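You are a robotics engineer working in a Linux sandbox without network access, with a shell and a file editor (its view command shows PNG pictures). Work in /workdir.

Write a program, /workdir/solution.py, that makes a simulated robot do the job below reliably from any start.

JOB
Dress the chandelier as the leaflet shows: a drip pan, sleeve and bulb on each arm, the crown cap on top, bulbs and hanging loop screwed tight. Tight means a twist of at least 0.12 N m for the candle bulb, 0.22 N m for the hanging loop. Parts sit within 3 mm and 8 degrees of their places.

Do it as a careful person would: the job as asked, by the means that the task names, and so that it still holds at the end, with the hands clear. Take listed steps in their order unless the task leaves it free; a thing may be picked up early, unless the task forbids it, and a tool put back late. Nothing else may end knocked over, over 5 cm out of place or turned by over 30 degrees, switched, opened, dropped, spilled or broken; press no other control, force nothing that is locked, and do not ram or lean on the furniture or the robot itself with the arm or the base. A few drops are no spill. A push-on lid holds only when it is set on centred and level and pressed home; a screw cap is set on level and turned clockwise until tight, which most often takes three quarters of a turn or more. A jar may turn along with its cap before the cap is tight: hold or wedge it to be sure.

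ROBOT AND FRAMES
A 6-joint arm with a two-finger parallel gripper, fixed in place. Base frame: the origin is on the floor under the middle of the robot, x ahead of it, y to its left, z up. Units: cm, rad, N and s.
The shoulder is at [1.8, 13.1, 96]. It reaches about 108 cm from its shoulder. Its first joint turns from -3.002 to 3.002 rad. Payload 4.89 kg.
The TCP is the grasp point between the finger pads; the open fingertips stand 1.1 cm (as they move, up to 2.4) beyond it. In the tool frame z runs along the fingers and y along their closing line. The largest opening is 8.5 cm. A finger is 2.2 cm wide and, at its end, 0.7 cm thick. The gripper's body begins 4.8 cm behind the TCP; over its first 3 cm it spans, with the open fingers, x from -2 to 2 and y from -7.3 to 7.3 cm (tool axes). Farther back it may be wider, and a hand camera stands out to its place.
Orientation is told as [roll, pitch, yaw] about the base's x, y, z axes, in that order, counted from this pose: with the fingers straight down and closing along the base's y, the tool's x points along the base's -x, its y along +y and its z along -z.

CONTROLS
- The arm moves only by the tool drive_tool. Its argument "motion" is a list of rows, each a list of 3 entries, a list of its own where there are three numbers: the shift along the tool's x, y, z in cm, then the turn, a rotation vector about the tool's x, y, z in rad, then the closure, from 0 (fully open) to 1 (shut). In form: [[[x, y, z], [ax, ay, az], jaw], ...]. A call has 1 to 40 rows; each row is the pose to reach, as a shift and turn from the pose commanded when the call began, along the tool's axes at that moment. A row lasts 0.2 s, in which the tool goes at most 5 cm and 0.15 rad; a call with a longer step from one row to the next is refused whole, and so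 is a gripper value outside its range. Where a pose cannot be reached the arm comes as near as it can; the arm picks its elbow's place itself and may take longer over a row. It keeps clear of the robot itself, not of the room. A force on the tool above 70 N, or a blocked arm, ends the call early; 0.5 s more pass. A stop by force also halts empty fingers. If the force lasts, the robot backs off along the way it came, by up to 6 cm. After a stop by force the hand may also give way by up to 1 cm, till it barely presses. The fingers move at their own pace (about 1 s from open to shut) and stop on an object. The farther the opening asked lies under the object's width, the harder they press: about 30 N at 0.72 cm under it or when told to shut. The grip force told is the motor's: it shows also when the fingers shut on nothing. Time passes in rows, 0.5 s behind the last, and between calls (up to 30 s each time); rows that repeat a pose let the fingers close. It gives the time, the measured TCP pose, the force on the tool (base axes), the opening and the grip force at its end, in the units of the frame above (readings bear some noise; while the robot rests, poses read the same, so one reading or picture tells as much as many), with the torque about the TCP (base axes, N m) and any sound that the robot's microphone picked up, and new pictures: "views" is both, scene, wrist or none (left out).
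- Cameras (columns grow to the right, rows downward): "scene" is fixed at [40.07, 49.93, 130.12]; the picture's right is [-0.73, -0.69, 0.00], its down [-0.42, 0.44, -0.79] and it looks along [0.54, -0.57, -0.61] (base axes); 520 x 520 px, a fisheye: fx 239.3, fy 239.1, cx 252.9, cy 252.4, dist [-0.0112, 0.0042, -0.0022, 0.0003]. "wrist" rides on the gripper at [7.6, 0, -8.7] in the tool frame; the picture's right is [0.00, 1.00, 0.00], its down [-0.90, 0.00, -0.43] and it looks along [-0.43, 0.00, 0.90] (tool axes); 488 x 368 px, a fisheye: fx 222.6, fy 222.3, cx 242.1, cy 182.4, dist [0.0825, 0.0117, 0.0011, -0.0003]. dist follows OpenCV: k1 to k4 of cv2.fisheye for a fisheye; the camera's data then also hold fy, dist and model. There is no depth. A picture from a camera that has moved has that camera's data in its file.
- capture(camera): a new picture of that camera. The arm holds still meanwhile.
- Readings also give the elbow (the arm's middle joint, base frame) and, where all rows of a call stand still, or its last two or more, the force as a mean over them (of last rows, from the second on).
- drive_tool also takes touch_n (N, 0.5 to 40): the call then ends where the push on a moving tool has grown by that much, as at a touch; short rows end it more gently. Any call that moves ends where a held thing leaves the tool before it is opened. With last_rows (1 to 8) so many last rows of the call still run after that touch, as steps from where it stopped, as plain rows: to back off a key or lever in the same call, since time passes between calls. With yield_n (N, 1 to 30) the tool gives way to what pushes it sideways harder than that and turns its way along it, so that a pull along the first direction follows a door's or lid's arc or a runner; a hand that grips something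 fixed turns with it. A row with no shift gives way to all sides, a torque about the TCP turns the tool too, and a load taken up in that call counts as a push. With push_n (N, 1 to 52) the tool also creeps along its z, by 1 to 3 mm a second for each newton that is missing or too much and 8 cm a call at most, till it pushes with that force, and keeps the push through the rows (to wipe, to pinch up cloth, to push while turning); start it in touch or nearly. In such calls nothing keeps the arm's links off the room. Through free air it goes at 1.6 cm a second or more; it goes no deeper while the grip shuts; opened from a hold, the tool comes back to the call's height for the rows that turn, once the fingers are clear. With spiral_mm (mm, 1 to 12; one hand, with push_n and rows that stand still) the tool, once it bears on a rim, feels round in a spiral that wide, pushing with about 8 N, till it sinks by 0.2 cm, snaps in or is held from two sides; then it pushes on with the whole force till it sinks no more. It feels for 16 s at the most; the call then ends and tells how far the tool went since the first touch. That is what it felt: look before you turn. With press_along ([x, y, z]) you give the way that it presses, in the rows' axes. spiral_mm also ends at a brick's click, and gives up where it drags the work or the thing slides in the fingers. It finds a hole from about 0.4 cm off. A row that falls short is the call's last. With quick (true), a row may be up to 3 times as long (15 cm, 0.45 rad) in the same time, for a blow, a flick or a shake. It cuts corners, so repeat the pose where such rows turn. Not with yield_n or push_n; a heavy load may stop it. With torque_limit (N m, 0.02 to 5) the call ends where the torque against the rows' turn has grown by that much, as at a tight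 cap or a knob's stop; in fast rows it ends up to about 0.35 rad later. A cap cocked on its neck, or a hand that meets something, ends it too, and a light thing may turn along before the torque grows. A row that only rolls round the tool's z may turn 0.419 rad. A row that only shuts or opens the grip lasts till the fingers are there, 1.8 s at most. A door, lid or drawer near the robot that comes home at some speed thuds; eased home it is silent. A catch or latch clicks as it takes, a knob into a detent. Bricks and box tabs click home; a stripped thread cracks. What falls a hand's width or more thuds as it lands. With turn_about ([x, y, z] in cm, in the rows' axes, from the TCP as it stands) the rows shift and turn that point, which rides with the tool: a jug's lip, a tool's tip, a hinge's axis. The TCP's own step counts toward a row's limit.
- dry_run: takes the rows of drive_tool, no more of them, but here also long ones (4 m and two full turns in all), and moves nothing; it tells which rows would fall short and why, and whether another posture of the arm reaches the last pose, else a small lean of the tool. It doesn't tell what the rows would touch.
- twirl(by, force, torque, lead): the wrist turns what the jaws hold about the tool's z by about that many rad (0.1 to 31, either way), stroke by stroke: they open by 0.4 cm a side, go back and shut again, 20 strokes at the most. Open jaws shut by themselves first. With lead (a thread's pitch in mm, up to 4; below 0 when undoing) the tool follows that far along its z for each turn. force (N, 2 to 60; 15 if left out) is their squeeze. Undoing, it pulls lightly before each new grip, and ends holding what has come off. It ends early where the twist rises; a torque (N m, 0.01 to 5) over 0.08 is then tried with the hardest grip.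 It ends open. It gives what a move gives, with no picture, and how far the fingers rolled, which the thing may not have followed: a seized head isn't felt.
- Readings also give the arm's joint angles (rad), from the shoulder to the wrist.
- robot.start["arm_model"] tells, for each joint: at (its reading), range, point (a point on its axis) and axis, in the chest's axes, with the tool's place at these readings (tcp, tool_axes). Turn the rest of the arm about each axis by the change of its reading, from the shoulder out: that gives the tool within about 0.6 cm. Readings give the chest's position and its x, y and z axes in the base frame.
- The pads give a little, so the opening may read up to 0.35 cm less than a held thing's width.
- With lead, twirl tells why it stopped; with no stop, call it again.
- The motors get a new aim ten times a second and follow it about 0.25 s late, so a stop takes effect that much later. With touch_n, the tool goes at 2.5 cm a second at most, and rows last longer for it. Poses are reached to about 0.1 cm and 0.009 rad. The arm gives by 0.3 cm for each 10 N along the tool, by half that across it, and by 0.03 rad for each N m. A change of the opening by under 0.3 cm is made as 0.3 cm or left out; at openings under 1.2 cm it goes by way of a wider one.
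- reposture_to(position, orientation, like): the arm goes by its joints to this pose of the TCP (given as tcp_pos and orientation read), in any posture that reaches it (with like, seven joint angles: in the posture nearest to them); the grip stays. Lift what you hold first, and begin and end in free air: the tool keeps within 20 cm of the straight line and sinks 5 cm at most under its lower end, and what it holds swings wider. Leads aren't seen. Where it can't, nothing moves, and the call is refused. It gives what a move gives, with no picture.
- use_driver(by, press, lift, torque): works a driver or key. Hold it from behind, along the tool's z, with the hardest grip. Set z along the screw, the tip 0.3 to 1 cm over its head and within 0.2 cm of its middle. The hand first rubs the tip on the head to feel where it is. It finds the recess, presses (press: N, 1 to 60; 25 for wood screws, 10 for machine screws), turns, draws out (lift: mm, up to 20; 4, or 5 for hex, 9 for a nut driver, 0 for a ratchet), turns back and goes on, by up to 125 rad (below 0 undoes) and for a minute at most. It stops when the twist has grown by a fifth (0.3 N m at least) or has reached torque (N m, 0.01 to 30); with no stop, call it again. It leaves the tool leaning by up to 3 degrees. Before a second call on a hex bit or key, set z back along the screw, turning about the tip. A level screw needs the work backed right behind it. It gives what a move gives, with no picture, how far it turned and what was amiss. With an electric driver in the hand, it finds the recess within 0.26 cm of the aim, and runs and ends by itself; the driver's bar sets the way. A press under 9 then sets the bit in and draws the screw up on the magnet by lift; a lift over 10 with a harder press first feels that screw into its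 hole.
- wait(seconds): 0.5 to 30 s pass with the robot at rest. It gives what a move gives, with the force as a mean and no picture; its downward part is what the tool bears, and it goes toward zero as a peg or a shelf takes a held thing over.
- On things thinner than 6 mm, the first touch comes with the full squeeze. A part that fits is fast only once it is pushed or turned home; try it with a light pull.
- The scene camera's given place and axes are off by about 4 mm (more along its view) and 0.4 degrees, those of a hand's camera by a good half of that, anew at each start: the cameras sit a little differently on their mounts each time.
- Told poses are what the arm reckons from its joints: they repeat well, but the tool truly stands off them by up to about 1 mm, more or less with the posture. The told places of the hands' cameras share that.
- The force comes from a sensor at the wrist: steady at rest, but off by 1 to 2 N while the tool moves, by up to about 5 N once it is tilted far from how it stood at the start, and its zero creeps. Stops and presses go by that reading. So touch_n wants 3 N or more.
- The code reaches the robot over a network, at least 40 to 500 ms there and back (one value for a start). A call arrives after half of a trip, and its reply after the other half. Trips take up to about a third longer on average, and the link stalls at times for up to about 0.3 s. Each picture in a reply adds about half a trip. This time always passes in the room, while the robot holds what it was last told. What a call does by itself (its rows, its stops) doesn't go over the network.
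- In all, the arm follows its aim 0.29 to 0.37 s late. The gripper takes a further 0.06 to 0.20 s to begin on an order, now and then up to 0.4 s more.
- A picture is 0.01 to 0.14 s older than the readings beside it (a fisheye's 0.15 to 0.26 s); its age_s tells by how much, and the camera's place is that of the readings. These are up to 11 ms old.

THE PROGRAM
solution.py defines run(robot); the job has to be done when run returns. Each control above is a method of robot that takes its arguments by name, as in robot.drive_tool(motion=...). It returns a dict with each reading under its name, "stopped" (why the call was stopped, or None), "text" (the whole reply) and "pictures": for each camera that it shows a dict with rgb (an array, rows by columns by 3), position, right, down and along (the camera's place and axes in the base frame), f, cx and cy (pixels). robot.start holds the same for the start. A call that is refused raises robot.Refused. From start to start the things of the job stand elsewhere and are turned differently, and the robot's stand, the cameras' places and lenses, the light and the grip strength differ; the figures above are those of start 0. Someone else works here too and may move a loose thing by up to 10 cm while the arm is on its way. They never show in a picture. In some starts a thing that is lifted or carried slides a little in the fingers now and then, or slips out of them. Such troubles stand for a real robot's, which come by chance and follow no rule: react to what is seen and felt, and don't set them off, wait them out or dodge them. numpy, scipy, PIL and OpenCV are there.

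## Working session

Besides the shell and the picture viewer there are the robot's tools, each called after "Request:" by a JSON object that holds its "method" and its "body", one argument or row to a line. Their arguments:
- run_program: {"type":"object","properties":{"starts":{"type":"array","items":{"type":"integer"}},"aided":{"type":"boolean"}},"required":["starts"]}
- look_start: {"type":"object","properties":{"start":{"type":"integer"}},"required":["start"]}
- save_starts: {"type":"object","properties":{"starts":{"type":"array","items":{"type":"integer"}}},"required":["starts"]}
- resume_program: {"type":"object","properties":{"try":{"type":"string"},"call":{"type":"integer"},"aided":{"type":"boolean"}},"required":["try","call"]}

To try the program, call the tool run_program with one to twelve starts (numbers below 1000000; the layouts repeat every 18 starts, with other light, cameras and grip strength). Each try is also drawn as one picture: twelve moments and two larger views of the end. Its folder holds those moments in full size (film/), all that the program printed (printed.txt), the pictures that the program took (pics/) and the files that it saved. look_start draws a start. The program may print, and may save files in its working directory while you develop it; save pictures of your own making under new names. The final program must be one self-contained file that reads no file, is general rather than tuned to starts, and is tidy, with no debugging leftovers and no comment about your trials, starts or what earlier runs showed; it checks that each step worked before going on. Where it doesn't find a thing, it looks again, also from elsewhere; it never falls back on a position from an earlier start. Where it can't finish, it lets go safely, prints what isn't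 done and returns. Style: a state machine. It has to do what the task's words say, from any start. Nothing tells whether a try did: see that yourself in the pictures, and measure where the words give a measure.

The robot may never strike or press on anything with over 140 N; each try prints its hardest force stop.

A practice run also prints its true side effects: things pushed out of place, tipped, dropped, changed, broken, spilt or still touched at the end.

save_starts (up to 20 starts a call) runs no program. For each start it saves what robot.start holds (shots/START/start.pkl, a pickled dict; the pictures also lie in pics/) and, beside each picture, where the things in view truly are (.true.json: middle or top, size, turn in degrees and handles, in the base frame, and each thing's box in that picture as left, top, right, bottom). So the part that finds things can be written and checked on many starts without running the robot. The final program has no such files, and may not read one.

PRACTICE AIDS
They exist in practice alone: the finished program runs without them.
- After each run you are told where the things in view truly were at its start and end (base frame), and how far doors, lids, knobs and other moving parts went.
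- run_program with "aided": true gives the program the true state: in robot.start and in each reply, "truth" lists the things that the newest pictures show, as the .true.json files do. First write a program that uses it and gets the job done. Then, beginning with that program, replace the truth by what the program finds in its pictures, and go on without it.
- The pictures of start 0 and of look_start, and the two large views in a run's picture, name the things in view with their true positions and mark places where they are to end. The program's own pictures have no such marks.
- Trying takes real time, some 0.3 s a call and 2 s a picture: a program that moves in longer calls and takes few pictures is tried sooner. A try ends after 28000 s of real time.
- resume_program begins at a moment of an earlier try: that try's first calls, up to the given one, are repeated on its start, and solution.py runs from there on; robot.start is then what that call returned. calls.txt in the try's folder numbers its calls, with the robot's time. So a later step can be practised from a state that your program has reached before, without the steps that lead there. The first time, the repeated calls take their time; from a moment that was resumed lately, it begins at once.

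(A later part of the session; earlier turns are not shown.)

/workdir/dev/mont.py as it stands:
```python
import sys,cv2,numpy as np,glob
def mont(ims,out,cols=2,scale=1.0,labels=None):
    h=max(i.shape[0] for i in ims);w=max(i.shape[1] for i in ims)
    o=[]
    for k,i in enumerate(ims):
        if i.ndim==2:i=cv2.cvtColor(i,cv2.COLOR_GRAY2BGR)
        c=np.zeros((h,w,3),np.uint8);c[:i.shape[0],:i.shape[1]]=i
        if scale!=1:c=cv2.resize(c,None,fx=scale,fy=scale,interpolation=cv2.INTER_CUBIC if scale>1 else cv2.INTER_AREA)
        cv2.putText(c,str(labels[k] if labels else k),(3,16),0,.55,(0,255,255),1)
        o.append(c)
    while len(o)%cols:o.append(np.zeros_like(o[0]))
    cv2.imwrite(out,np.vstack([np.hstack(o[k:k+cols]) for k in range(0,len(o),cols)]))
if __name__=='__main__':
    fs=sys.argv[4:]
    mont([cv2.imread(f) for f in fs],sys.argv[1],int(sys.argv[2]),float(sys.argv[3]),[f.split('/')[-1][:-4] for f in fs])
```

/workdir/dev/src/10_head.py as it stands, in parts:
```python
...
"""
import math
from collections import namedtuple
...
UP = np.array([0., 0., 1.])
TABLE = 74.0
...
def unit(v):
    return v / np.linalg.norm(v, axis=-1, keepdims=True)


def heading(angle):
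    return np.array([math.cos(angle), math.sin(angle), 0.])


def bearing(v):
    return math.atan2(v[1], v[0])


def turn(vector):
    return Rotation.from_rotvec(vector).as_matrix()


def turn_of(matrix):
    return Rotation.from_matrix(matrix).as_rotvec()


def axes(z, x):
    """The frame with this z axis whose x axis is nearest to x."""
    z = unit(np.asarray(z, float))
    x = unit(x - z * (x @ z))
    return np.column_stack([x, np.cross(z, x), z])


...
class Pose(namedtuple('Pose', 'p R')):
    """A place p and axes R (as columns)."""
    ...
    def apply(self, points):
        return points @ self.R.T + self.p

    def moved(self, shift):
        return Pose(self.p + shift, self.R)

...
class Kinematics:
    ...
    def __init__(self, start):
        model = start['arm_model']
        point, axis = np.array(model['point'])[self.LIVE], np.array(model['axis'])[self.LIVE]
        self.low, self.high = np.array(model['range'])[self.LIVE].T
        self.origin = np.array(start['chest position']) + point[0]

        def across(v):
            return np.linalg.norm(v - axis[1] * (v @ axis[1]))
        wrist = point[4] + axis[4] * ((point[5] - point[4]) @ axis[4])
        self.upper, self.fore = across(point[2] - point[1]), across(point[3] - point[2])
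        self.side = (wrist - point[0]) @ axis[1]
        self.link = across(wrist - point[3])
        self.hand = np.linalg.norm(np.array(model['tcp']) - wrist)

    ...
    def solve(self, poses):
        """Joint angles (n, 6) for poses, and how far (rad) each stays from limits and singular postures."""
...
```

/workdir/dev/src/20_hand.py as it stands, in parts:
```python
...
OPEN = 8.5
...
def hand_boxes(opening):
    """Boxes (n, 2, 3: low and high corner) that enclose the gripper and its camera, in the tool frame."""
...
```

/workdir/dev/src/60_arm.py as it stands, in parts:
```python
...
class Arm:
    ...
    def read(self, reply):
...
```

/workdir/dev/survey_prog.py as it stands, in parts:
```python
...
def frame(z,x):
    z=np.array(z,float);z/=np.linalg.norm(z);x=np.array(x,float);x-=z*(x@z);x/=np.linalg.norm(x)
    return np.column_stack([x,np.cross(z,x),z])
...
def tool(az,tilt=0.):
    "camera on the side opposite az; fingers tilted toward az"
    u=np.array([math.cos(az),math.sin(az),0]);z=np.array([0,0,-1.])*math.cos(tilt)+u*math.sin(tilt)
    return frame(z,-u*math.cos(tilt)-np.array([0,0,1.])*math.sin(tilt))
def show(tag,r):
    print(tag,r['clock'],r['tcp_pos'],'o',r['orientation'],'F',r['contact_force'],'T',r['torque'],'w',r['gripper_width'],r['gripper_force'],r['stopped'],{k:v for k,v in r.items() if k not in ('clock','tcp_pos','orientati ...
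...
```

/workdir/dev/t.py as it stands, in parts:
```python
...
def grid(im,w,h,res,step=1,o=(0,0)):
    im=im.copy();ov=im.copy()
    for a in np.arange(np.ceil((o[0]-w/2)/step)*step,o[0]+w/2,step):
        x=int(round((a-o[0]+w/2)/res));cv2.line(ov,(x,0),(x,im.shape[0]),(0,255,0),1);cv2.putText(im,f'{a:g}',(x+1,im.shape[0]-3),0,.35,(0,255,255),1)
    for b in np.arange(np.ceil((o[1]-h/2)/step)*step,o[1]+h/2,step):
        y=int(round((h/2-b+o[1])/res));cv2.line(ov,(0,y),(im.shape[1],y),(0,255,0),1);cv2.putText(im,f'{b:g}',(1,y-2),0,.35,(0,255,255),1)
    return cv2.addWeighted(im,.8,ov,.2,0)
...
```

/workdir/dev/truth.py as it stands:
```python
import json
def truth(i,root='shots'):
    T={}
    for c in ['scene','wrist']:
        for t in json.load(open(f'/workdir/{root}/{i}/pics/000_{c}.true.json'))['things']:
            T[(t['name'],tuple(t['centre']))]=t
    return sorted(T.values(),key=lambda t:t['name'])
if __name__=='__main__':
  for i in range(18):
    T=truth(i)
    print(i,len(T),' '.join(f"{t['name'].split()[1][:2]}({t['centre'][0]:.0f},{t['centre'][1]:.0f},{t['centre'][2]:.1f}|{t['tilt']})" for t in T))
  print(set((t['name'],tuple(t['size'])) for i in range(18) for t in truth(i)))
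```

View /workdir/dev/m.png

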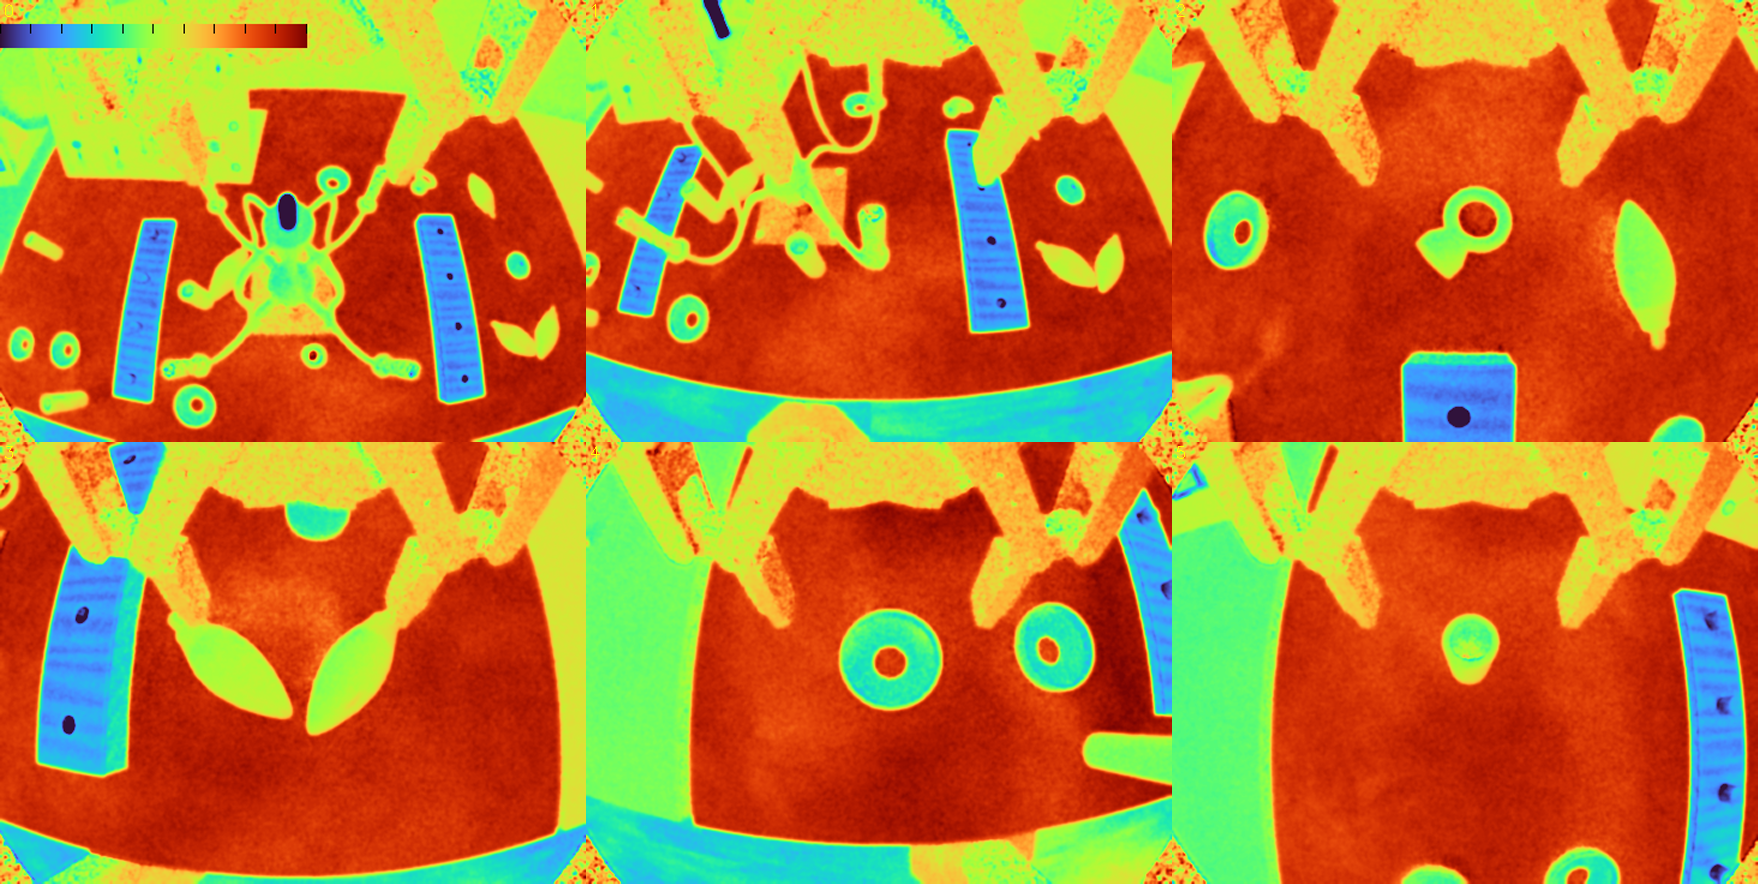

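```bash
cd /workdir/dev; cat > src/30_shapes.py <<'E'
# ---------------------------------------------------------------- the things

def lathe(*profile, at=(0, 0)):
    """Points on the surface of revolution with these (radius, height) corners."""
    a = np.linspace(0, 2 * np.pi, 40, endpoint=False)
    return np.vstack([np.column_stack([at[0] + r * np.cos(a), at[1] + r * np.sin(a), 0 * a + z]) for r, z in profile])


def corners(low, high):
    return np.array(list(itertools.product(*zip(low, high))), float)


def hoop(radius, z, size, n):
    """Spheres (rows of x, y, z, radius) round a level circle."""
    return np.array([[*(radius * heading(2 * np.pi * i / n))[:2], z, size] for i in range(n)])


def beads(*path):
    """Overlapping spheres along a path of (x, y, z, radius)."""
    path = np.array(path, float)
    return np.vstack([np.linspace(a, b, 2 + int(np.linalg.norm((b - a)[:3]) / min(a[3], b[3])), endpoint=False)
                      for a, b in zip(path, path[1:])] + [path[-1:]])


def slab(length, width, top, size):
    """Spheres that fill a plate up to its top."""
    x, y = (np.linspace(size * .8 - s / 2, s / 2 - size * .8, round(s / size / 1.3)) for s in (length, width))
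    return np.array([[a, b, top - size * .85, size] for a in x for b in y])


def placed(pose, spheres):
    return np.column_stack([pose.apply(spheres[:, :3]), spheres[:, 3]])


def fourfold(spheres):
    return np.vstack([placed(Pose(np.zeros(3), turn(UP * i * np.pi / 2)), spheres) for i in range(4)])


# A shape has convex pieces for its outline, spheres for clearance, a colour, and the ways it rests on a surface.
# A part's own z is its axis, and its origin is the end that goes on first.
Shape = namedtuple('Shape', 'name pieces spheres colour rests')
UPRIGHT = Pose(np.zeros(3), np.eye(3))


def lying(middle, height, droop=0.):
    """Resting along x, with the axis at this height at its middle."""
    R = turn([0, np.pi / 2 + droop, 0]) @ turn(UP * np.pi / 2)
    return Pose(UP * height - R @ (UP * middle), R)


BULB_GLASS = [(1.0, 2.3), (1.45, 3.3), (1.68, 4.3), (1.74, 5.15), (1.66, 6.1), (1.42, 7.2), (.95, 8.5), (.3, 9.62), (.1, 9.7)]
RING = placed(Pose(UP * 3.9, turn([np.pi / 2, 0, 0])), hoop(1.695, 0, .385, 32))
BALL = np.array([heading(i * 2.4) * math.sqrt(1 - z * z) + UP * z for i, z in enumerate(np.linspace(-1, 1, 60))])

PAN = Shape('drip pan', [lathe((1.2, 0), (2.8, .8), (2.8, 1.6))],
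            np.vstack([hoop(2.4, 1.2, .45, 24), hoop(1.6, .55, .5, 14)]), 'bronze', [UPRIGHT])
SLEEVE = Shape('candle sleeve', [lathe((1.25, 0), (1.25, 7.1))],
               np.vstack([beads((0, 0, 1., 1.28), (0, 0, 6.1, 1.28)), hoop(.9, 6.8, .38, 10), hoop(.9, .3, .38, 10)]),
               'pale', [UPRIGHT, lying(3.55, 1.2)])
BULB = Shape('candle bulb', [lathe(*BULB_GLASS), lathe((.95, 1.5), (1.0, 2.4)), lathe((.3, 0), (.56, .35), (.56, 1.6))],
             beads((0, 0, .5, .58), (0, 0, 1.3, .6), (0, 0, 2.2, 1.05), (0, 0, 3.5, 1.45), (0, 0, 5.15, 1.75),
                   (0, 0, 7, 1.42), (0, 0, 8.4, .92), (0, 0, 9.3, .42)), 'white', [lying(4.85, 1.73)])
CAP = Shape('crown cap', [lathe((2.4, 0), (2.4, .9), (.9, 1.5))],
            np.vstack([hoop(1.98, .48, .47, 20), hoop(1.1, .9, .55, 10)]), 'bronze', [UPRIGHT])
LOOP = Shape('hanging loop', [lathe((1.275, 0), (1.275, .8), (1., 1.6), (.55, 2.2)),
                              (RING[:, None, :3] + .385 * BALL).reshape(-1, 3)],
             np.vstack([RING, hoop(.85, .45, .47, 10), [[0, 0, 1.15, 1.1]]]), 'pale', [lying(3., 1., .227)])

SOCKET_RADIUS, SOCKET_TOP, STUD_TOP = 14., 16., 26.
SOCKET = Shape('socket', [lathe((.9, 9.2), (.9, SOCKET_TOP))], beads((0, 0, 9.4, .92), (0, 0, SOCKET_TOP - .7, .92)), 'dark', [])
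STUD = Shape('stud', [lathe((.5, 23.3), (.5, STUD_TOP))], beads((0, 0, 23.5, .5), (0, 0, STUD_TOP - .4, .5)), 'brass', [])
SOCKETS = Shape('sockets', [SOCKET.pieces[0] + SOCKET_RADIUS * heading(i * np.pi / 2) for i in range(4)],
                fourfold(SOCKET.spheres + (SOCKET_RADIUS, 0, 0, 0)), 'dark', [UPRIGHT])
FRAME = np.vstack([
    SOCKETS.spheres, STUD.spheres,
    fourfold(np.vstack([beads((2.5, 0, 6, .5), (4.5, 0, 7, .5), (7, 0, 5, .5), (11, 0, 2.5, .5), (14, 0, 6, .5), (14, 0, 8.4, .5)),
                        beads((7, 0, 5, .4), (5.5, 0, 8, .4), (5.5, 0, 20, .4), (2, 0, 22, .4))])),
    beads((0, 0, 1, 1.2), (0, 0, 6, 2.5), (0, 0, 9, .8), (0, 0, 20, .8), (0, 0, 21.5, 2.))])
FOOT = Shape('foot', [corners((-6, -6, 0), (6, 6, .8))], slab(12, 12, .8, .6), 'dark', [UPRIGHT])

BLOCK = Shape('bulb block', [corners((-14, -3, 0), (14, 3, 2.6))],
              np.vstack([slab(28, 6, 2.6, .65), slab(28, 6, 1.4, .65)]), 'wood', [UPRIGHT])
BOARD = Shape('peg board', [corners((-14, -3, 0), (14, 3, 1.2))],
              np.vstack([slab(28, 6, 1.2, .65)] + [[[x, 0, 2.1, .75]] for x in (-11, -3.65, 3.65, 11)]), 'wood', [UPRIGHT])
LEANING = Pose(np.array([0, 9, 12.5]), turn([.947, 0, 0]))
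LEAFLET = Shape('leaflet', [LEANING.apply(corners((-20.5, -15.4, -.1), (20.5, 15.4, 0)))],
                placed(LEANING, slab(41, 31, 0, 1.4)), 'white', [UPRIGHT])
E
cat > src/40_view.py <<'E'
# ---------------------------------------------------------------- seeing

# Colours as (brightness, its spread, blueness, its spread), in log ratios to the table's blue.
COLOURS = {'table': (-.1, .4, 0., .085), 'dark': (-.95, .27, -.28, .12), 'bronze': (-.1, .28, -.53, .055),
           'pale': (.12, .25, -.39, .055), 'white': (.62, .17, -.32, .09), 'wood': (.15, .3, -.76, .08),
           'brass': (0., .4, -1.25, .25)}


class View:
    """One picture with its camera. Pixels that the hand covers are never used."""

    def __init__(self, picture, blue=None, tool=None, opening=OPEN):
        self.told = Pose(np.array(picture['position'], float), axes(picture['along'], np.array(picture['right'], float)))
        self.camera, self.tool = self.told, tool
        self.focal, self.centre = np.array([picture['f'], picture['fy']]), np.array([picture['cx'], picture['cy']])
        self.lens = np.append(np.array(picture['dist'])[::-1], 1.)
        rgb = picture['rgb'].astype(np.float32) + 4
        smooth = cv2.GaussianBlur(rgb, (0, 0), .9)
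        self.blue = self.table_colour(smooth, blue)
        self.rgb = cv2.GaussianBlur(rgb, (0, 0), .6) / self.blue
        ratio = np.log(smooth / self.blue)
        light, tint = ratio.mean(2), ratio[..., 2] - ratio[..., 0]
        odds = np.stack([np.exp(-((light - a) / b) ** 2 / 2 - ((tint - c) / d) ** 2 / 2) for a, b, c, d in COLOURS.values()])
        self.colour = dict(zip(COLOURS, odds / (odds.sum(0) + .002)))
        self.free = np.zeros(light.shape, np.uint8)
        cv2.circle(self.free, tuple(int(c) for c in self.centre), int(self.focal[0] * 1.13), 1, -1)
        self.free[:2] = self.free[-2:] = self.free[:, :2] = self.free[:, -2:] = 0
        if tool is not None:
            for low, high in hand_boxes(opening)[:-2]:
                edges = np.linspace(corners(low, high), corners(low, high)[:, None], 6).reshape(-1, 3)
                cv2.fillConvexPoly(self.free, cv2.convexHull(self.pixels(tool.apply(edges)).astype(np.int32)), 0)
            self.free = cv2.erode(self.free, np.ones((5, 5), np.uint8))

    @staticmethod
    def table_colour(rgb, known):
        red, green, blue = np.moveaxis(rgb[::2, ::2], 2, 0)
        tint = np.log(blue / red)
        bluish = (green > 45) & (green > 1.06 * red) & (tint > .11)
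        if known is not None:
            bluish &= abs(tint - math.log(known[2] / known[0])) < .08
        if known is not None and bluish.mean() < .1 or not bluish.any():
            return known if known is not None else np.float32([100, 118, 132])
        return np.median(rgb[::2, ::2][bluish], 0)

    def pixels(self, points):
        local = (points - self.camera.p) @ self.camera.R
        off = np.hypot(local[..., 0], local[..., 1]) + 1e-9
        angle = np.minimum(np.arctan2(off, local[..., 2]), 1.7)
        return local[..., :2] * (angle * np.polyval(self.lens, angle * angle) / off)[..., None] * self.focal + self.centre

    @staticmethod
    def sample(image, pixels):
        return cv2.remap(image, pixels.astype(np.float32), None, cv2.INTER_LINEAR)

    def clear_of(self, spheres):
        """The mask of usable pixels that show none of these spheres."""
        mask = self.free.copy()
        sizes = 1.1 * spheres[:, 3] * self.focal[0] / np.linalg.norm(spheres[:, :3] - self.camera.p, axis=1) + 1
        for centre, size in zip(np.rint(self.pixels(spheres[:, :3])).astype(int).tolist(), np.rint(sizes).astype(int).tolist()):
            cv2.circle(mask, centre, size, 0, -1)
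        return mask

    def outline(self, pieces):
        """Points on the joint outline of convex pieces, about two pixels apart, with their outward normals."""
        eye, found = self.camera.p, []
        for piece in pieces:
            local = (piece - eye) @ axes(piece.mean(0) - eye, np.array([1., .1, .01]))
            start = piece[cv2.convexHull((local[:, :2] / local[:, 2:]).astype(np.float32), returnPoints=False)[:, 0]]
            run = np.roll(start, -1, 0) - start
            normal = np.cross(unit(start + run - eye), unit(start - eye))
            reach = np.append(0, np.cumsum(np.linalg.norm(normal, axis=1)))
            place = np.interp(np.arange(0, reach[-1], max(2 / self.focal[0], reach[-1] / 240)), reach, np.arange(len(reach)))
            side = place.astype(int)
            found.append((start[side] + run[side] * (place - side)[:, None], unit(normal)[side], unit(normal)))
        points, normals = (np.vstack([f[i] for f in found]) for i in (0, 1))
        owner = np.repeat(np.arange(len(found)), [len(f[0]) for f in found])
        keep = np.ones(len(points), bool)
        for i, (_, _, sides) in enumerate(found):
            keep &= (owner == i) | ((unit(points - eye) @ sides.T).max(1) > 1.5 / self.focal[0])
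        return points[keep], normals[keep]

    def edges(self, pieces, colour, mask, span):
        """The nearest good edge across the outline at each of its usable points.

        Gives the points, the normals (in pixels per cm), the edge's offset in pixels, its strength from 0 to 1,
        and the share of the outline that is in sight."""
        points, normals = self.outline(pieces)
        pixel = np.linalg.norm(points - self.camera.p, axis=1, keepdims=True) / self.focal[0]
        seen = self.sample(mask, self.pixels(points)[None])[0] > 0
        points, normals, pixel = points[seen], normals[seen], pixel[seen]
        if not seen.any():
            return points, normals, np.zeros(0), np.zeros(0), 0.
        steps = np.arange(-math.ceil(2 * span) - 2., math.ceil(2 * span) + 3.)
        profile = self.sample(self.rgb, self.pixels(points[:, None] + steps[:, None] * (normals * pixel)[:, None]))
        rise = (profile[:, 2:] - profile[:, :-2]) / (profile.mean((1, 2), keepdims=True) + .2)
        light, tint = rise.mean(2), rise[..., 2] - rise[..., 0]
        strength = {'dark': light, 'white': np.maximum(-light, 0) * .6 + tint, 'brass': tint * .7}.get(
            colour, np.maximum(tint * 1.6, -tint * .6) + abs(light) * .35)
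        before, here, after = strength[:, :-2], strength[:, 1:-1], strength[:, 2:]
        offset = steps[2:-2] + np.clip((after - before) / (2 * np.maximum(2 * here - before - after, 1e-6)), -.5, .5)
        good = np.where((here >= before) & (here >= after), np.clip(here / .2 - .15, 0, 1), 0)
        best = np.arange(len(points)), (good * np.exp(-(offset / span) ** 2 / 2)).argmax(1)
        return points, normals / pixel, offset[best], good[best], seen.mean()


Fit = namedtuple('Fit', 'pose match seen')
ON_TABLE = (1., 1., .02, .01, .01, 1.)


def fit(shape, pose, views, masks=None, spread=ON_TABLE, frame=np.eye(3), spans=(4, 3, 2, 1.5, 1, 1)):
    """Moves a shape until its outline lies on the edges in the views.

    Spread is how far the pose may be off, as three shifts and three turns along the axes of frame.
    Match is the share of the visible outline that found an edge; seen counts the views by the share they show."""
    middle, first = shape.spheres[:, :3].mean(0), pose
    prior, change = np.diag(np.array(spread, float) ** -2), np.zeros(6)
    for span in spans:
        centre, pieces = pose.apply(middle), [pose.apply(piece) for piece in shape.pieces]
        found = [view.edges(pieces, shape.colour, mask, span) for view, mask in zip(views, masks or [v.free for v in views])]
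        points, normals, offset, good = (np.concatenate([f[i] for f in found]) for i in range(4))
        if len(points) < 8:
            return Fit(first, 0., 0.)
        slope = np.hstack([normals @ frame, np.cross(points - centre, normals) @ frame])
        step = np.zeros(6)
        for _ in range(3):
            weighted = slope.T * (good / (1 + ((offset - slope @ step) * 1.6 / span) ** 2) ** 2 / span ** 2)
            step = np.linalg.solve(weighted @ slope + prior, weighted @ offset - prior @ change)
        change += step
        pose = first.turned(turn(frame @ change[3:]), first.apply(middle)).moved(frame @ change[:3])
    return Fit(pose, float(np.mean(good * np.exp(-(offset - slope @ step) ** 2 / 2))), sum(f[4] for f in found))


class Plan:
    """What the views show at a given height, laid out on a level grid and averaged."""

    def __init__(self, views, masks, low, high, cell):
        self.views, self.masks, self.low, self.cell = views, masks, np.array(low[:2]), cell
        self.grid = np.stack(np.meshgrid(*(np.arange(a, b, cell) for a, b in zip(low[:2], high[:2])), [0.]), -1)[:, :, 0]
        self.maps = {}

    def layer(self, z, colour):
        """The weighted sum of a colour's share in each cell, and the sum of the weights."""
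        if z not in self.maps:
            points = (self.grid + UP * z).astype(np.float32)
            pixels = [view.pixels(points).astype(np.float32) for view in self.views]
            self.maps[z] = pixels, [View.sample(mask, at) * np.minimum(45 ** 2 / ((points - view.camera.p) ** 2).sum(2), 2).astype(np.float32)
                                    for view, mask, at in zip(self.views, self.masks, pixels)]
        pixels, weights = self.maps[z]
        return sum(View.sample(view.colour[colour], at) * w for view, at, w in zip(self.views, pixels, weights)), sum(weights)

    def search(self, shape, rest, z, yaws, floor, count, inside=None):
        """The best places for a resting shape, as poses, judged by its footprint at height z above the table."""
        spheres = placed(rest, shape.spheres)
        spheres = spheres[abs(spheres[:, 2] - z) < spheres[:, 3] + 1]
        n = int((np.linalg.norm(spheres[:, :2], axis=1) + spheres[:, 3]).max() / self.cell + 1.2 / self.cell)
        cells = np.stack(np.meshgrid(*[np.arange(-n, n + 1) * self.cell] * 2), -1)
        gap = (np.linalg.norm(cells[:, :, None] - spheres[:, :2], axis=3) - spheres[:, 3]).min(2).astype(np.float32)
        share, weight = self.layer(TABLE + z, shape.colour)
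        scores = []
        for yaw in yaws:
            turned = cv2.warpAffine(gap, cv2.getRotationMatrix2D((n, n), -math.degrees(yaw), 1), gap.shape, borderValue=9)
            body, border = (k.astype(np.float32) / k.sum() for k in (turned < -.05, abs(turned - .7) < .35))
            body, border = (cv2.filter2D(share, -1, k, borderType=cv2.BORDER_CONSTANT) /
                            (cv2.filter2D(weight, -1, k, borderType=cv2.BORDER_CONSTANT) + .15) for k in (body, border))
            scores.append(body - .8 * border)
        score, which = np.max(scores, 0), np.argmax(scores, 0)
        peaks = (score > floor) & (score >= cv2.dilate(score, np.ones((int(2.4 / self.cell) | 1,) * 2, np.uint8)))
        if inside is not None:
            peaks[peaks] = inside(self.grid[peaks])
        order = np.argsort(-score[peaks])[:count]
        return [(s, Pose(p + UP * TABLE, turn(UP * yaws[i])) * rest)
                for s, p, i in zip(score[peaks][order], self.grid[peaks][order], which[peaks][order])]
E
sed -i 's/^import math/import itertools\nimport math/' src/10_head.py
cat > lib.py <<'E'
import glob,pickle,sys,time
sys.path.insert(0,'/workdir/dev')
for f in sorted(glob.glob('/workdir/dev/src/*.py')):exec(compile(open(f).read(),f,'exec'))
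from truth import truth
from mont import mont
np.set_printoptions(precision=3,suppress=True,linewidth=220)
def load(path,skip=0):
    S=pickle.load(open(path,'rb'))[skip:];V=[];blue=None
    for s in S:
        v=View(s,blue,Pose(s['tcp'],s['R']) if 'scene' not in str(s['tag']) else None,s.get('w',8.5));v.raw=s['rgb'];v.tag=s['tag'];V.append(v)
        if v.tool is not None:blue=v.blue
    return V
def survey(i):return load(f'/workdir/data/survey{i}.pkl',2)
def draw(v,items=(),spheres=None,k=2,mask=None):
    im=cv2.resize(v.raw[:,:,::-1],None,fx=k,fy=k,interpolation=cv2.INTER_CUBIC)
    if mask is not None:im[cv2.resize(mask,None,fx=k,fy=k,interpolation=cv2.INTER_NEAREST)==0,2]=110
    for shape,pose,col in items:
        p,_=v.outline([pose.apply(q) for q in shape.pieces])
        for u in np.rint((v.pixels(p)+.5)*k-.5).astype(int):
            if 0<=u[0]<im.shape[1] and 0<=u[1]<im.shape[0]:im[u[1],u[0]]=col
    if spheres is not None:
        for s in spheres:
            u=(v.pixels(s[:3])+.5)*k-.5;cv2.circle(im,(int(u[0]*16),int(u[1]*16)),int(16*k*s[3]*v.focal[0]/np.linalg.norm(s[:3]-v.camera.p)),(0,255,0),1,cv2.LINE_AA,4)
    return im
E
cat > t1.py <<'E'
from lib import *
for i in range(18):
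    t=time.time();V=survey(i);t1=time.time()
    P=Plan(V,[v.free for v in V],(0,-100),(115,100),.5)
    c=P.search(SOCKETS,UPRIGHT,13,np.radians(np.arange(0,90,2)),.1,3);t2=time.time()
    fs=[fit(SOCKETS,p,V,spread=(1,1,.3,.001,.001,.1)) for s,p in c]
    print(i,f'{t1-t:.1f} {t2-t1:.1f} {time.time()-t2:.1f}',' | '.join(f'{s:.2f} {f.pose.p} {math.degrees(bearing(f.pose.R[:,0])):.1f} m{f.match:.2f}' for (s,p),f in zip(c,fs)))
E
python3 t1.py
```

```text
0 0.2 0.6 0.1 0.59 [71.304  4.897 74.093] 45.2 m0.78 | 0.49 [23.166 -2.524 73.998] 7.6 m0.04 | 0.49 [23.08   2.445 73.998] 81.7 m0.03
1 0.2 0.6 0.2 0.62 [ 60.882 -32.945  73.947] -0.0 m0.84 | 0.48 [24.936 -1.442 74.005] 44.0 m0.05 | 0.48 [  9.253 -18.309  73.997] 41.9 m0.09
2 0.1 0.6 0.1 0.61 [ 60.986 -18.779  73.906] -0.0 m0.89 | 0.46 [21.926 -9.304 74.006] 26.0 m0.08 | 0.46 [ 17.993 -12.165  73.997] 47.0 m0.11
3 0.1 0.6 0.1 0.56 [71.281 25.032 74.009] 45.0 m0.83 | 0.47 [ 20.625 -12.116  73.994] 3.5 m0.05 | 0.47 [22.785 -3.426 74.007] 57.6 m0.04
4 0.1 0.6 0.1 0.62 [ 61.217 -32.86   73.556] 0.2 m0.80 | 0.51 [ 16.758 -14.213  73.99 ] 57.7 m0.06 | 0.51 [ 19.218 -11.281  73.992] 41.8 m0.06
5 0.1 0.6 0.1 0.64 [68.515 -2.61  73.569] 0.1 m0.79 | 0.60 [23.507  4.943 74.013] 66.0 m0.09 | 0.59 [22.352 -2.68  74.021] 7.2 m0.16
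6 0.1 0.6 0.1 0.58 [ 64.54  -50.806  73.728] 0.1 m0.79 | 0.55 [ 78.474 -64.766  73.855] -0.2 m0.76 | 0.49 [23.025 -8.491 73.999] 21.8 m0.04
7 0.1 0.6 0.1 0.63 [ 64.49  -43.383  73.804] 0.0 m0.80 | 0.58 [ 78.436 -57.358  73.933] -0.2 m0.66 | 0.50 [23.094 -8.621 74.   ] 22.3 m0.04
8 0.1 0.7 0.1 0.68 [ 60.978 -26.043  73.297] 0.0 m0.82 | 0.52 [ 46.997 -11.993  73.458] -0.3 m0.61 | 0.51 [25.019 -0.699 73.998] 42.6 m0.05
9 0.1 0.6 0.2 0.63 [54.235 47.093 73.869] 0.1 m0.86 | 0.47 [68.219 61.124 73.895] -0.0 m0.61 | 0.46 [24.624  2.504 73.998] 45.7 m0.03
10 0.1 0.6 0.1 0.61 [ 50.493 -36.188  74.393] 0.1 m0.85 | 0.59 [ 36.488 -22.196  74.414] 0.0 m0.77 | 0.48 [22.859 -8.406 74.01 ] 21.0 m0.04
11 0.1 0.6 0.2 0.63 [ 61.448 -15.161  73.717] 45.0 m0.76 | 0.50 [20.901 11.577 74.001] 88.2 m0.05 | 0.50 [ 41.595 -15.058  73.85 ] 44.8 m0.61
12 0.1 0.6 0.1 0.61 [ 60.106 -46.518  73.969] 44.9 m0.82 | 0.46 [ 79.896 -46.545  74.057] 44.9 m0.59 | 0.45 [ 15.389 -16.442  73.992] 70.1 m0.08
13 0.1 0.6 0.1 0.59 [76.721  0.152 73.451] 45.2 m0.87 | 0.50 [96.532  0.21  73.479] 45.1 m0.61 | 0.46 [23.939  5.404 74.002] 67.4 m0.04
14 0.1 0.6 0.1 0.63 [105.987 -19.792  73.906] 45.1 m0.71 | 0.60 [ 86.26  -19.849  73.72 ] 45.1 m0.85 | 0.54 [109.941 -27.801  73.983] 7.6 m0.55
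15 0.1 0.6 0.1 0.58 [ 56.53  -49.818  73.619] 45.0 m0.90 | 0.57 [24.158  8.932 74.029] 56.2 m0.27 | 0.54 [23.002 -0.655 73.996] 6.8 m0.06
16 0.1 0.6 0.1 0.63 [ 57.495 -36.523  73.633] -0.2 m0.87 | 0.46 [ 18.885 -10.949  74.   ] 41.6 m0.06 | 0.46 [ 17.912 -11.967  74.   ] 47.7 m0.05
17 0.1 0.7 0.2 0.62 [ 50.599 -43.498  73.762] 0.0 m0.83 | 0.48 [24.837 -1.031 74.01 ] 44.9 m0.05 | 0.46 [ 64.597 -57.505  73.884] -0.0 m0.54
```

```bash
cd /workdir/dev; python3 - <<'E'
import re
s=open('src/40_view.py').read()
a=s.index("    def outline(self");b=s.index("class Plan:")
s=s[:a]+'''    def outline(self, shape, pose):
        """Points on a shape's outline, about two pixels apart, with their outward normals and their pieces' numbers."""
        eye, found = self.camera.p, []
        for piece in (pose.apply(cloud) for _, cloud in shape.pieces):
            local = (piece - eye) @ axes(piece.mean(0) - eye, np.array([1., .1, .01]))
            start = piece[cv2.convexHull((local[:, :2] / local[:, 2:]).astype(np.float32), returnPoints=False)[:, 0]]
            run = np.roll(start, -1, 0) - start
            normal = np.cross(unit(start + run - eye), unit(start - eye))
            reach = np.append(0, np.cumsum(np.linalg.norm(normal, axis=1)))
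            place = np.interp(np.arange(0, reach[-1], max(2 / self.focal[0], reach[-1] / 160)), reach, np.arange(len(reach)))
            side = place.astype(int)
            found.append((start[side] + run[side] * (place - side)[:, None], unit(normal)[side], unit(normal)))
        points, normals = (np.vstack([f[i] for f in found]) for i in (0, 1))
        owner = np.repeat(np.arange(len(found)), [len(f[0]) for f in found])
        keep = np.ones(len(points), bool)
        for i, (_, _, sides) in enumerate(found):
            keep &= (owner == i) | ((unit(points - eye) @ sides.T).max(1) > 1.5 / self.focal[0])
        return points[keep], normals[keep], owner[keep]

    def edges(self, shape, pose, mask, span):
        """The nearest good edge across a shape's outline, at each point of it that the mask leaves in sight."""
        points, normals, owner = self.outline(shape, pose)
        seen = self.sample(mask, self.pixels(points)[None])[0] > 0
        points, normals, owner = points[seen], normals[seen], owner[seen]
        if not seen.any():
            return Edges(points, normals, np.zeros(0), np.zeros(0), 0.)
        pixel = np.linalg.norm(points - self.camera.p, axis=1, keepdims=True) / self.focal[0]
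        steps = np.arange(-math.ceil(2 * span) - 2., math.ceil(2 * span) + 3.)
        profile = self.sample(self.rgb, self.pixels(points[:, None] + steps[:, None] * (normals * pixel)[:, None]))
        rise = (profile[:, 2:] - profile[:, :-2]) / (profile.mean((1, 2), keepdims=True) + .2)
        light, tint = rise.mean(2), rise[..., 2] - rise[..., 0]
        expected = np.array([CONTRAST[colour] for colour, _ in shape.pieces])[owner]
        strength = (np.maximum([light, -light, tint, -tint], 0) * expected.T[:, :, None]).sum(0)
        before, here, after = strength[:, :-2], strength[:, 1:-1], strength[:, 2:]
        offset = steps[2:-2] + np.clip((after - before) / (2 * np.maximum(2 * here - before - after, 1e-6)), -.5, .5)
        good = np.where((here >= before) & (here >= after), np.clip(here / .2 - .15, 0, 1), 0)
        best = np.arange(len(points)), (good * np.exp(-(offset / span) ** 2 / 2)).argmax(1)
        return Edges(points, normals / pixel, offset[best], good[best], seen.mean())


def settle(found, slopes, span, spread, change):
    """One robust least-squares step of some parameters toward the edges found, and how well the edges then match."""
    slope, prior = np.vstack(slopes), np.diag(np.array(spread, float) ** -2)
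    offset, good = np.concatenate([e.offset for e in found]), np.concatenate([e.good for e in found])
    step = np.zeros(len(change))
    for _ in range(3):
        weighted = slope.T * (good / (1 + ((offset - slope @ step) * 1.6 / span) ** 2) ** 2 / span ** 2)
        step = np.linalg.solve(weighted @ slope + prior, weighted @ offset - prior @ change)
    return change + step, (good * np.exp(-(offset - slope @ step) ** 2 / 2)).sum() / (len(good) + 4)


def fit(shape, pose, views, masks=None, spread=ON_TABLE, frame=np.eye(3), spans=(4, 3, 2, 1.5, 1, 1)):
    """Moves a shape until its outline lies on the edges in the views.

    Spread is how far the pose may be off, as three shifts and three turns along the axes of frame."""
    middle, first, change = shape.spheres[:, :3].mean(0), pose, np.zeros(6)
    for span in spans:
        found = [view.edges(shape, pose, mask, span) for view, mask in zip(views, masks or [v.free for v in views])]
        change, match = settle(found, [e.slope(pose.apply(middle), frame) for e in found], span, spread, change)
        pose = first.turned(turn(frame @ change[3:]), first.apply(middle)).moved(frame @ change[:3])
    return Fit(pose, match, sum(e.seen for e in found))


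def calibrate(pose, views):
    """Fits the chandelier and the camera's true seat on the hand together. Gives the fit and that seat."""
    first, change = pose, np.zeros(12)
    for span in (4, 3, 3, 2, 2, 1.5, 1, 1, 1):
        found = [view.edges(CHANDELIER, pose, view.free, span) for view in views]
        slopes = [np.hstack([e.slope(pose.p, np.eye(3)), -e.slope(*view.camera)]) for e, view in zip(found, views)]
        change, match = settle(found, slopes, span, (1, 1, .002, 1e-4, 1e-4, .1, .1, .1, .2, .0015, .0015, .0015), change)
        pose, seat = Pose(first.p + change[:3], turn(change[3:6]) @ first.R), Pose(change[6:9], turn(change[9:]))
        for view in views:
            view.camera = view.told * seat
    return Fit(pose, match, sum(e.seen for e in found)), seat


'''+s[b:]
s=s.replace('''

class View:''','''# How a colour's outline shows, going outward: as weights of lighter, darker, bluer and less blue.
CONTRAST = {'dark': (1, 0, 0, 0), 'white': (0, .6, 1, 0), 'brass': (0, 0, .7, 0), 'wood': (0, 0, 1.2, 0),
            'pale': (.3, .35, 1.6, .6), 'bronze': (.3, .3, 1.6, .6)}
ON_TABLE = (1., 1., .01, .002, .002, 1.)

# Match is the share of the visible outline that lies on an edge; seen counts the views by the share that they show.
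Fit = namedtuple('Fit', 'pose match seen')


class Edges(namedtuple('Edges', 'points normals offset good seen')):
    """Outline points, their normals in pixels per cm, the offsets and strengths of their edges, and the share in sight."""

    def slope(self, centre, frame):
        """How many pixels each point moves outward for shifts along, and turns about, the axes of frame."""
        return np.hstack([self.normals @ frame, np.cross(self.points - centre, self.normals) @ frame])


class View:''',1)
a=s.index("    def layer(self");b=s.index("    def search(")
s=s[:a]+'''    def layer(self, z, colour):
        """The mean share of a colour in each cell at height z; nearer views count more, and unseen cells get little."""
        if z not in self.maps:
            points = (self.grid + UP * z).astype(np.float32)
            pixels = [view.pixels(points).astype(np.float32) for view in self.views]
            self.maps[z] = pixels, [View.sample(mask, at) * np.minimum(45 ** 2 / ((points - view.camera.p) ** 2).sum(2), 2)
                                    for view, mask, at in zip(self.views, self.masks, pixels)]
        pixels, weights = self.maps[z]
        share = sum(View.sample(view.colour[colour], at) * w for view, at, w in zip(self.views, pixels, weights))
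        return ((share + .015) / (sum(weights) + .1)).astype(np.float32)

'''+s[b:]
s=s.replace("share, weight = self.layer(TABLE + z, shape.colour)","share = self.layer(TABLE + z, shape.pieces[0][0])")
a=s.index("            body, border = (cv2.filter2D");b=s.index("        score, which")
s=s[:a]+"            scores.append(cv2.filter2D(share, -1, body - .8 * border))\n"+s[b:]
open('src/40_view.py','w').write(s)

s=open('src/30_shapes.py').read()
a=s.index("# A shape has")
s=s[:a]+'''# A shape has convex pieces, each with its colour, for its outline; spheres for clearance; and its ways of resting.
# A part's own z is its axis, and its origin is the end that goes on first.
Shape = namedtuple('Shape', 'name pieces spheres rests')
UPRIGHT = Pose(np.zeros(3), np.eye(3))


def lying(middle, height, droop=0.):
    """Resting along x, with the axis at this height at its middle."""
    R = turn([0, np.pi / 2 + droop, 0]) @ turn(UP * np.pi / 2)
    return Pose(UP * height - R @ (UP * middle), R)


GLASS = [(1.0, 2.3), (1.45, 3.3), (1.68, 4.3), (1.74, 5.15), (1.66, 6.1), (1.42, 7.2), (.95, 8.5), (.3, 9.62), (.1, 9.7)]
RING = placed(Pose(UP * 3.9, turn([np.pi / 2, 0, 0])), hoop(1.695, 0, .385, 32))
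BALL = np.array([heading(i * 2.4) * math.sqrt(1 - z * z) + UP * z for i, z in enumerate(np.linspace(-1, 1, 60))])

PAN = Shape('drip pan', [('bronze', lathe((1.2, 0), (2.8, .8), (2.8, 1.6)))],
            np.vstack([hoop(2.4, 1.2, .45, 24), hoop(1.6, .55, .5, 14)]), [UPRIGHT])
SLEEVE = Shape('candle sleeve', [('pale', lathe((1.25, 0), (1.25, 7.1)))],
               np.vstack([beads((0, 0, 1.2, 1.28), (0, 0, 5.9, 1.28)), hoop(.9, 6.8, .38, 10), hoop(.9, .3, .38, 10)]),
               [UPRIGHT, lying(3.55, 1.2)])
BULB = Shape('candle bulb', [('white', lathe(*GLASS)), ('white', lathe((.95, 1.5), (1.0, 2.4))),
                             ('pale', lathe((.3, 0), (.56, .35), (.56, 1.6)))],
             beads((0, 0, .5, .58), (0, 0, 1.3, .6), (0, 0, 2.2, 1.05), (0, 0, 3.5, 1.45), (0, 0, 5.15, 1.75),
                   (0, 0, 7, 1.42), (0, 0, 8.4, .92), (0, 0, 9.3, .42)), [lying(4.85, 1.73)])
CAP = Shape('crown cap', [('bronze', lathe((2.4, 0), (2.4, .9), (.9, 1.5)))],
            np.vstack([hoop(1.98, .48, .47, 20), hoop(1.1, .9, .55, 10)]), [UPRIGHT])
LOOP = Shape('hanging loop', [('pale', lathe((1.275, 0), (1.275, .8), (1., 1.6), (.55, 2.2))),
                              ('pale', (RING[:, None, :3] + .385 * BALL).reshape(-1, 3))],
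             np.vstack([RING, hoop(.85, .45, .47, 10), [[0, 0, 1.15, 1.1]]]), [lying(3., 1., .227)])

SOCKET_RADIUS, SOCKET_TOP, STUD_TOP = 14., 16., 26.
SOCKET = Shape('socket', [('dark', lathe((.9, 9.2), (.9, SOCKET_TOP)))],
               beads((0, 0, 9.4, .92), (0, 0, SOCKET_TOP - .7, .92)), [])
STUD = Shape('stud', [('brass', lathe((.5, 23.3), (.5, STUD_TOP)))], beads((0, 0, 23.5, .5), (0, 0, STUD_TOP - .4, .5)), [])
SOCKETS = Shape('sockets', [('dark', SOCKET.pieces[0][1] + SOCKET_RADIUS * heading(i * np.pi / 2)) for i in range(4)],
                fourfold(SOCKET.spheres + (SOCKET_RADIUS, 0, 0, 0)), [UPRIGHT])
DIAGONAL = Pose(np.zeros(3), turn(UP * np.pi / 4))
CHANDELIER = Shape('chandelier', SOCKETS.pieces + STUD.pieces + [('dark', DIAGONAL.apply(corners((-6, -6, 0), (6, 6, .8))))], np.vstack([
    SOCKETS.spheres, STUD.spheres, placed(DIAGONAL, slab(12, 12, .8, .6)),
    fourfold(np.vstack([beads((2.5, 0, 6, .5), (4.5, 0, 7, .5), (7, 0, 5, .5), (11, 0, 2.5, .5), (14, 0, 6, .5), (14, 0, 8.4, .5)),
                        beads((7, 0, 5, .4), (5.5, 0, 8, .4), (5.5, 0, 20, .4), (2, 0, 22, .4))])),
    beads((0, 0, 1, 1.2), (0, 0, 6, 2.5), (0, 0, 9, .8), (0, 0, 20, .8), (0, 0, 21.5, 2.))]), [UPRIGHT])

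BLOCK = Shape('bulb block', [('wood', corners((-14, -3, 0), (14, 3, 2.6)))],
              np.vstack([slab(28, 6, 2.6, .65), slab(28, 6, 1.4, .65)]), [UPRIGHT])
BOARD = Shape('peg board', [('wood', corners((-14, -3, 0), (14, 3, 1.2)))],
              np.vstack([slab(28, 6, 1.2, .65)] + [[[x, 0, 2.1, .75]] for x in (-11, -3.65, 3.65, 11)]), [UPRIGHT])
LEANING = Pose(np.array([0, 9, 12.5]), turn([.947, 0, 0]))
LEAFLET = Shape('leaflet', [('white', LEANING.apply(corners((-20.5, -15.4, -.1), (20.5, 15.4, 0))))],
                placed(LEANING, slab(41, 31, 0, 1.4)), [UPRIGHT])
'''
open('src/30_shapes.py','w').write(s)
s=open('lib.py').read()
s=s.replace("p,_=v.outline([pose.apply(q) for q in shape.pieces])","p=v.outline(shape,pose)[0]")
s+='''
def chand(V):
    P=Plan(V,[v.free for v in V],(0,-100),(115,100),.5)
    c=P.search(SOCKETS,UPRIGHT,13,np.radians(np.arange(0,90,2)),.1,4)
    fs=[fit(CHANDELIER,p,V) for s,p in c]
    f=max(fs,key=lambda f:f.match*f.seen)
    return calibrate(f.pose,V)+(c,fs)
KIND={'pan':PAN,'sleeve':SLEEVE,'cap':CAP,'bulb':BULB,'loop':LOOP}
'''
open('lib.py','w').write(s)
E
cat > t1.py <<'E'
from lib import *
for i in range(18):
    V=survey(i);t=time.time();f,seat,c,fs=chand(V)
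    E=[]
    for th in truth(i):
        k=th['name'].split()[1]
        if k in('pan','cap','sleeve') and th['tilt']<5 and th['foot_top_z'][0]<74.3:
            p=np.array(th['centre']);p[2]=74;g=fit(KIND[k],Pose(p,np.eye(3)),V,[v.clear_of(placed(f.pose,CHANDELIER.spheres)) for v in V],spread=(1,1,1,.01,.01,.01));E.append([*(g.pose.p-p),g.match])
    E=np.array(E)
    print(i,' '.join(f'{s:.2f}/{g.match:.2f}' for (s,p),g in zip(c,fs)),f'{f.pose.p} {math.degrees(bearing(f.pose.R[:,0])):.2f} m{f.match:.2f}',seat.p,turn_of(seat.R)*1000,'err',E.mean(0),E.std(0)[:3])
E
python3 t1.py
```

```text
0 0.59/0.66 0.31/0.18 0.30/0.27 0.30/0.23 [71.564  4.904 74.009] 45.04 m0.75 [0.103 0.103 0.161] [-2.669 -2.029  2.486] err [-0.008 -0.118  0.31   0.876] [0.051 0.031 0.12 ]
1 0.63/0.73 0.32/0.25 0.32/0.17 0.31/0.21 [ 61.154 -32.965  74.006] -0.06 m0.78 [0.176 0.137 0.109] [-1.932 -0.165 -0.332] err [-0.026 -0.065  0.268  0.877] [0.037 0.013 0.08 ]
2 0.61/0.76 0.32/0.25 0.32/0.23 0.31/0.24 [ 61.138 -18.823  73.998] -0.01 m0.77 [ 0.058  0.158 -0.077] [-1.247 -1.096 -0.432] err [-0.06  -0.051  0.353  0.869] [0.036 0.04  0.197]
3 0.57/0.71 0.33/0.25 0.29/0.27 0.29/0.23 [71.384 25.064 74.005] 45.16 m0.73 [-0.055  0.073  0.071] [-0.015  0.542 -1.954] err [-0.18   0.067  0.345  0.856] [0.059 0.035 0.23 ]
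4 0.63/0.67 0.33/0.19 0.32/0.24 0.31/0.21 [ 61.182 -32.805  73.988] -0.03 m0.80 [ 0.19   0.01  -0.248] [-1.154 -1.837  2.446] err [-0.     0.133  0.207  0.888] [0.02  0.039 0.109]
5 0.65/0.56 0.33/0.23 0.33/0.22 0.32/0.23 [68.284 -2.441 73.99 ] -0.05 m0.68 [ 0.22  -0.062 -0.35 ] [ 0.395 -1.087  1.174] err [0.019 0.022 0.239 0.866] [0.029 0.033 0.143]
6 0.59/0.70 0.31/0.26 0.31/0.33 0.30/0.23 [ 64.571 -50.691  73.992] -0.04 m0.78 [ 0.208  0.046 -0.155] [ 1.03  -0.837  2.71 ] err [-0.123 -0.081  0.24   0.849] [0.033 0.027 0.139]
7 0.64/0.69 0.36/0.28 0.34/0.20 0.31/0.29 [ 64.754 -43.464  73.996] -0.00 m0.74 [ 0.142  0.222 -0.083] [-1.219  0.265  1.206] err [0.043 0.078 0.266 0.842] [0.039 0.048 0.273]
8 0.68/0.51 0.35/0.17 0.35/0.17 0.34/0.17 [ 60.992 -25.833  73.993] 0.01 m0.69 [ 0.216  0.113 -0.577] [-1.458  0.923  1.107] err [-0.212  0.028  0.267  0.86 ] [0.023 0.033 0.125]
9 0.64/0.76 0.35/0.25 0.33/0.24 0.31/0.25 [54.162 47.163 73.999] -0.03 m0.78 [ 0.15   0.014 -0.018] [ 0.114 -0.809  0.682] err [0.043 0.118 0.283 0.881] [0.021 0.021 0.098]
10 0.61/0.62 0.41/0.29 0.34/0.20 0.31/0.11 [ 50.718 -36.435  74.008] 0.05 m0.75 [0.008 0.094 0.406] [-2.077 -0.563  0.478] err [0.137 0.057 0.208 0.839] [0.05  0.042 0.141]
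11 0.64/0.63 0.35/0.25 0.32/0.19 0.32/0.14 [ 61.609 -15.013  73.993] 45.03 m0.74 [ 0.233  0.175 -0.208] [-1.179  0.9    2.179] err [ 0.047 -0.008  0.28   0.881] [0.048 0.039 0.11 ]
12 0.60/0.68 0.35/0.24 0.34/0.25 0.30/0.23 [ 60.133 -46.614  74.002] 44.91 m0.77 [-0.075  0.07   0.108] [ 0.687 -2.763 -3.365] err [ 0.154 -0.113  0.218  0.821] [0.016 0.046 0.132]
13 0.60/0.60 0.34/0.25 0.34/0.19 0.33/0.28 [76.507  0.149 73.99 ] 45.09 m0.77 [ 0.097  0.04  -0.457] [ 1.222 -1.824  1.597] err [-0.045  0.162  0.199  0.86 ] [0.041 0.036 0.151]
14 0.60/0.68 0.33/0.28 0.32/0.23 0.31/0.30 [ 86.393 -19.848  73.992] 45.05 m0.70 [ 0.066  0.164 -0.155] [-1.237 -0.915  0.486] err [-0.124  0.107  0.195  0.85 ] [0.058 0.06  0.19 ]
15 0.59/0.74 0.31/0.28 0.31/0.33 0.30/0.26 [ 56.539 -49.88   73.99 ] 45.03 m0.77 [-0.092  0.099 -0.159] [-0.895  0.855 -0.855] err [-0.054  0.103  0.259  0.884] [0.027 0.031 0.147]
16 0.63/0.73 0.32/0.25 0.31/0.28 0.31/0.28 [ 57.569 -36.437  73.984] -0.06 m0.78 [ 0.106  0.081 -0.224] [-0.33   2.088 -0.591] err [-0.059  0.02   0.249  0.869] [0.028 0.033 0.098]
17 0.62/0.75 0.35/0.24 0.32/0.23 0.31/0.23 [ 50.624 -43.486  73.989] 0.00 m0.76 [ 0.061  0.047 -0.136] [-0.714 -1.076 -0.203] err [0.034 0.049 0.232 0.884] [0.023 0.032 0.108]
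```

```bash
cd /workdir/dev; cat > t2.py <<'E'
from lib import *
V=survey(11);W=load('../runs/004_start11/shots.pkl')
f,seat,c,fs=chand(V)
f,seat=calibrate(f.pose,V+W[3:8]+W[18:22]);print(f,seat.p,turn_of(seat.R)*1000)
for v in W:v.camera=v.told*seat
pickle.dump((f.pose.p,f.pose.R,seat.p,seat.R),open('/tmp/c11.pkl','wb'))
ims=[draw(W[k],[(CHANDELIER,f.pose,(0,0,255))],k=3)[::-1,::-1][150:1050,250:1200].copy() for k in (3,4,5,7)]
mont(ims,'m.png',2,1)
E
python3 t2.py
```

```text
Fit(pose=Pose(p=array([ 61.598, -15.015,  73.993]), R=array([[ 0.707, -0.707,  0.001],
       [ 0.707,  0.707,  0.003],
       [-0.002, -0.001,  1.   ]])), match=np.float64(0.6965819658603103), seen=np.float64(11.527855816916832)) [ 0.2    0.108 -0.167] [-2.208  1.493  2.672]
```

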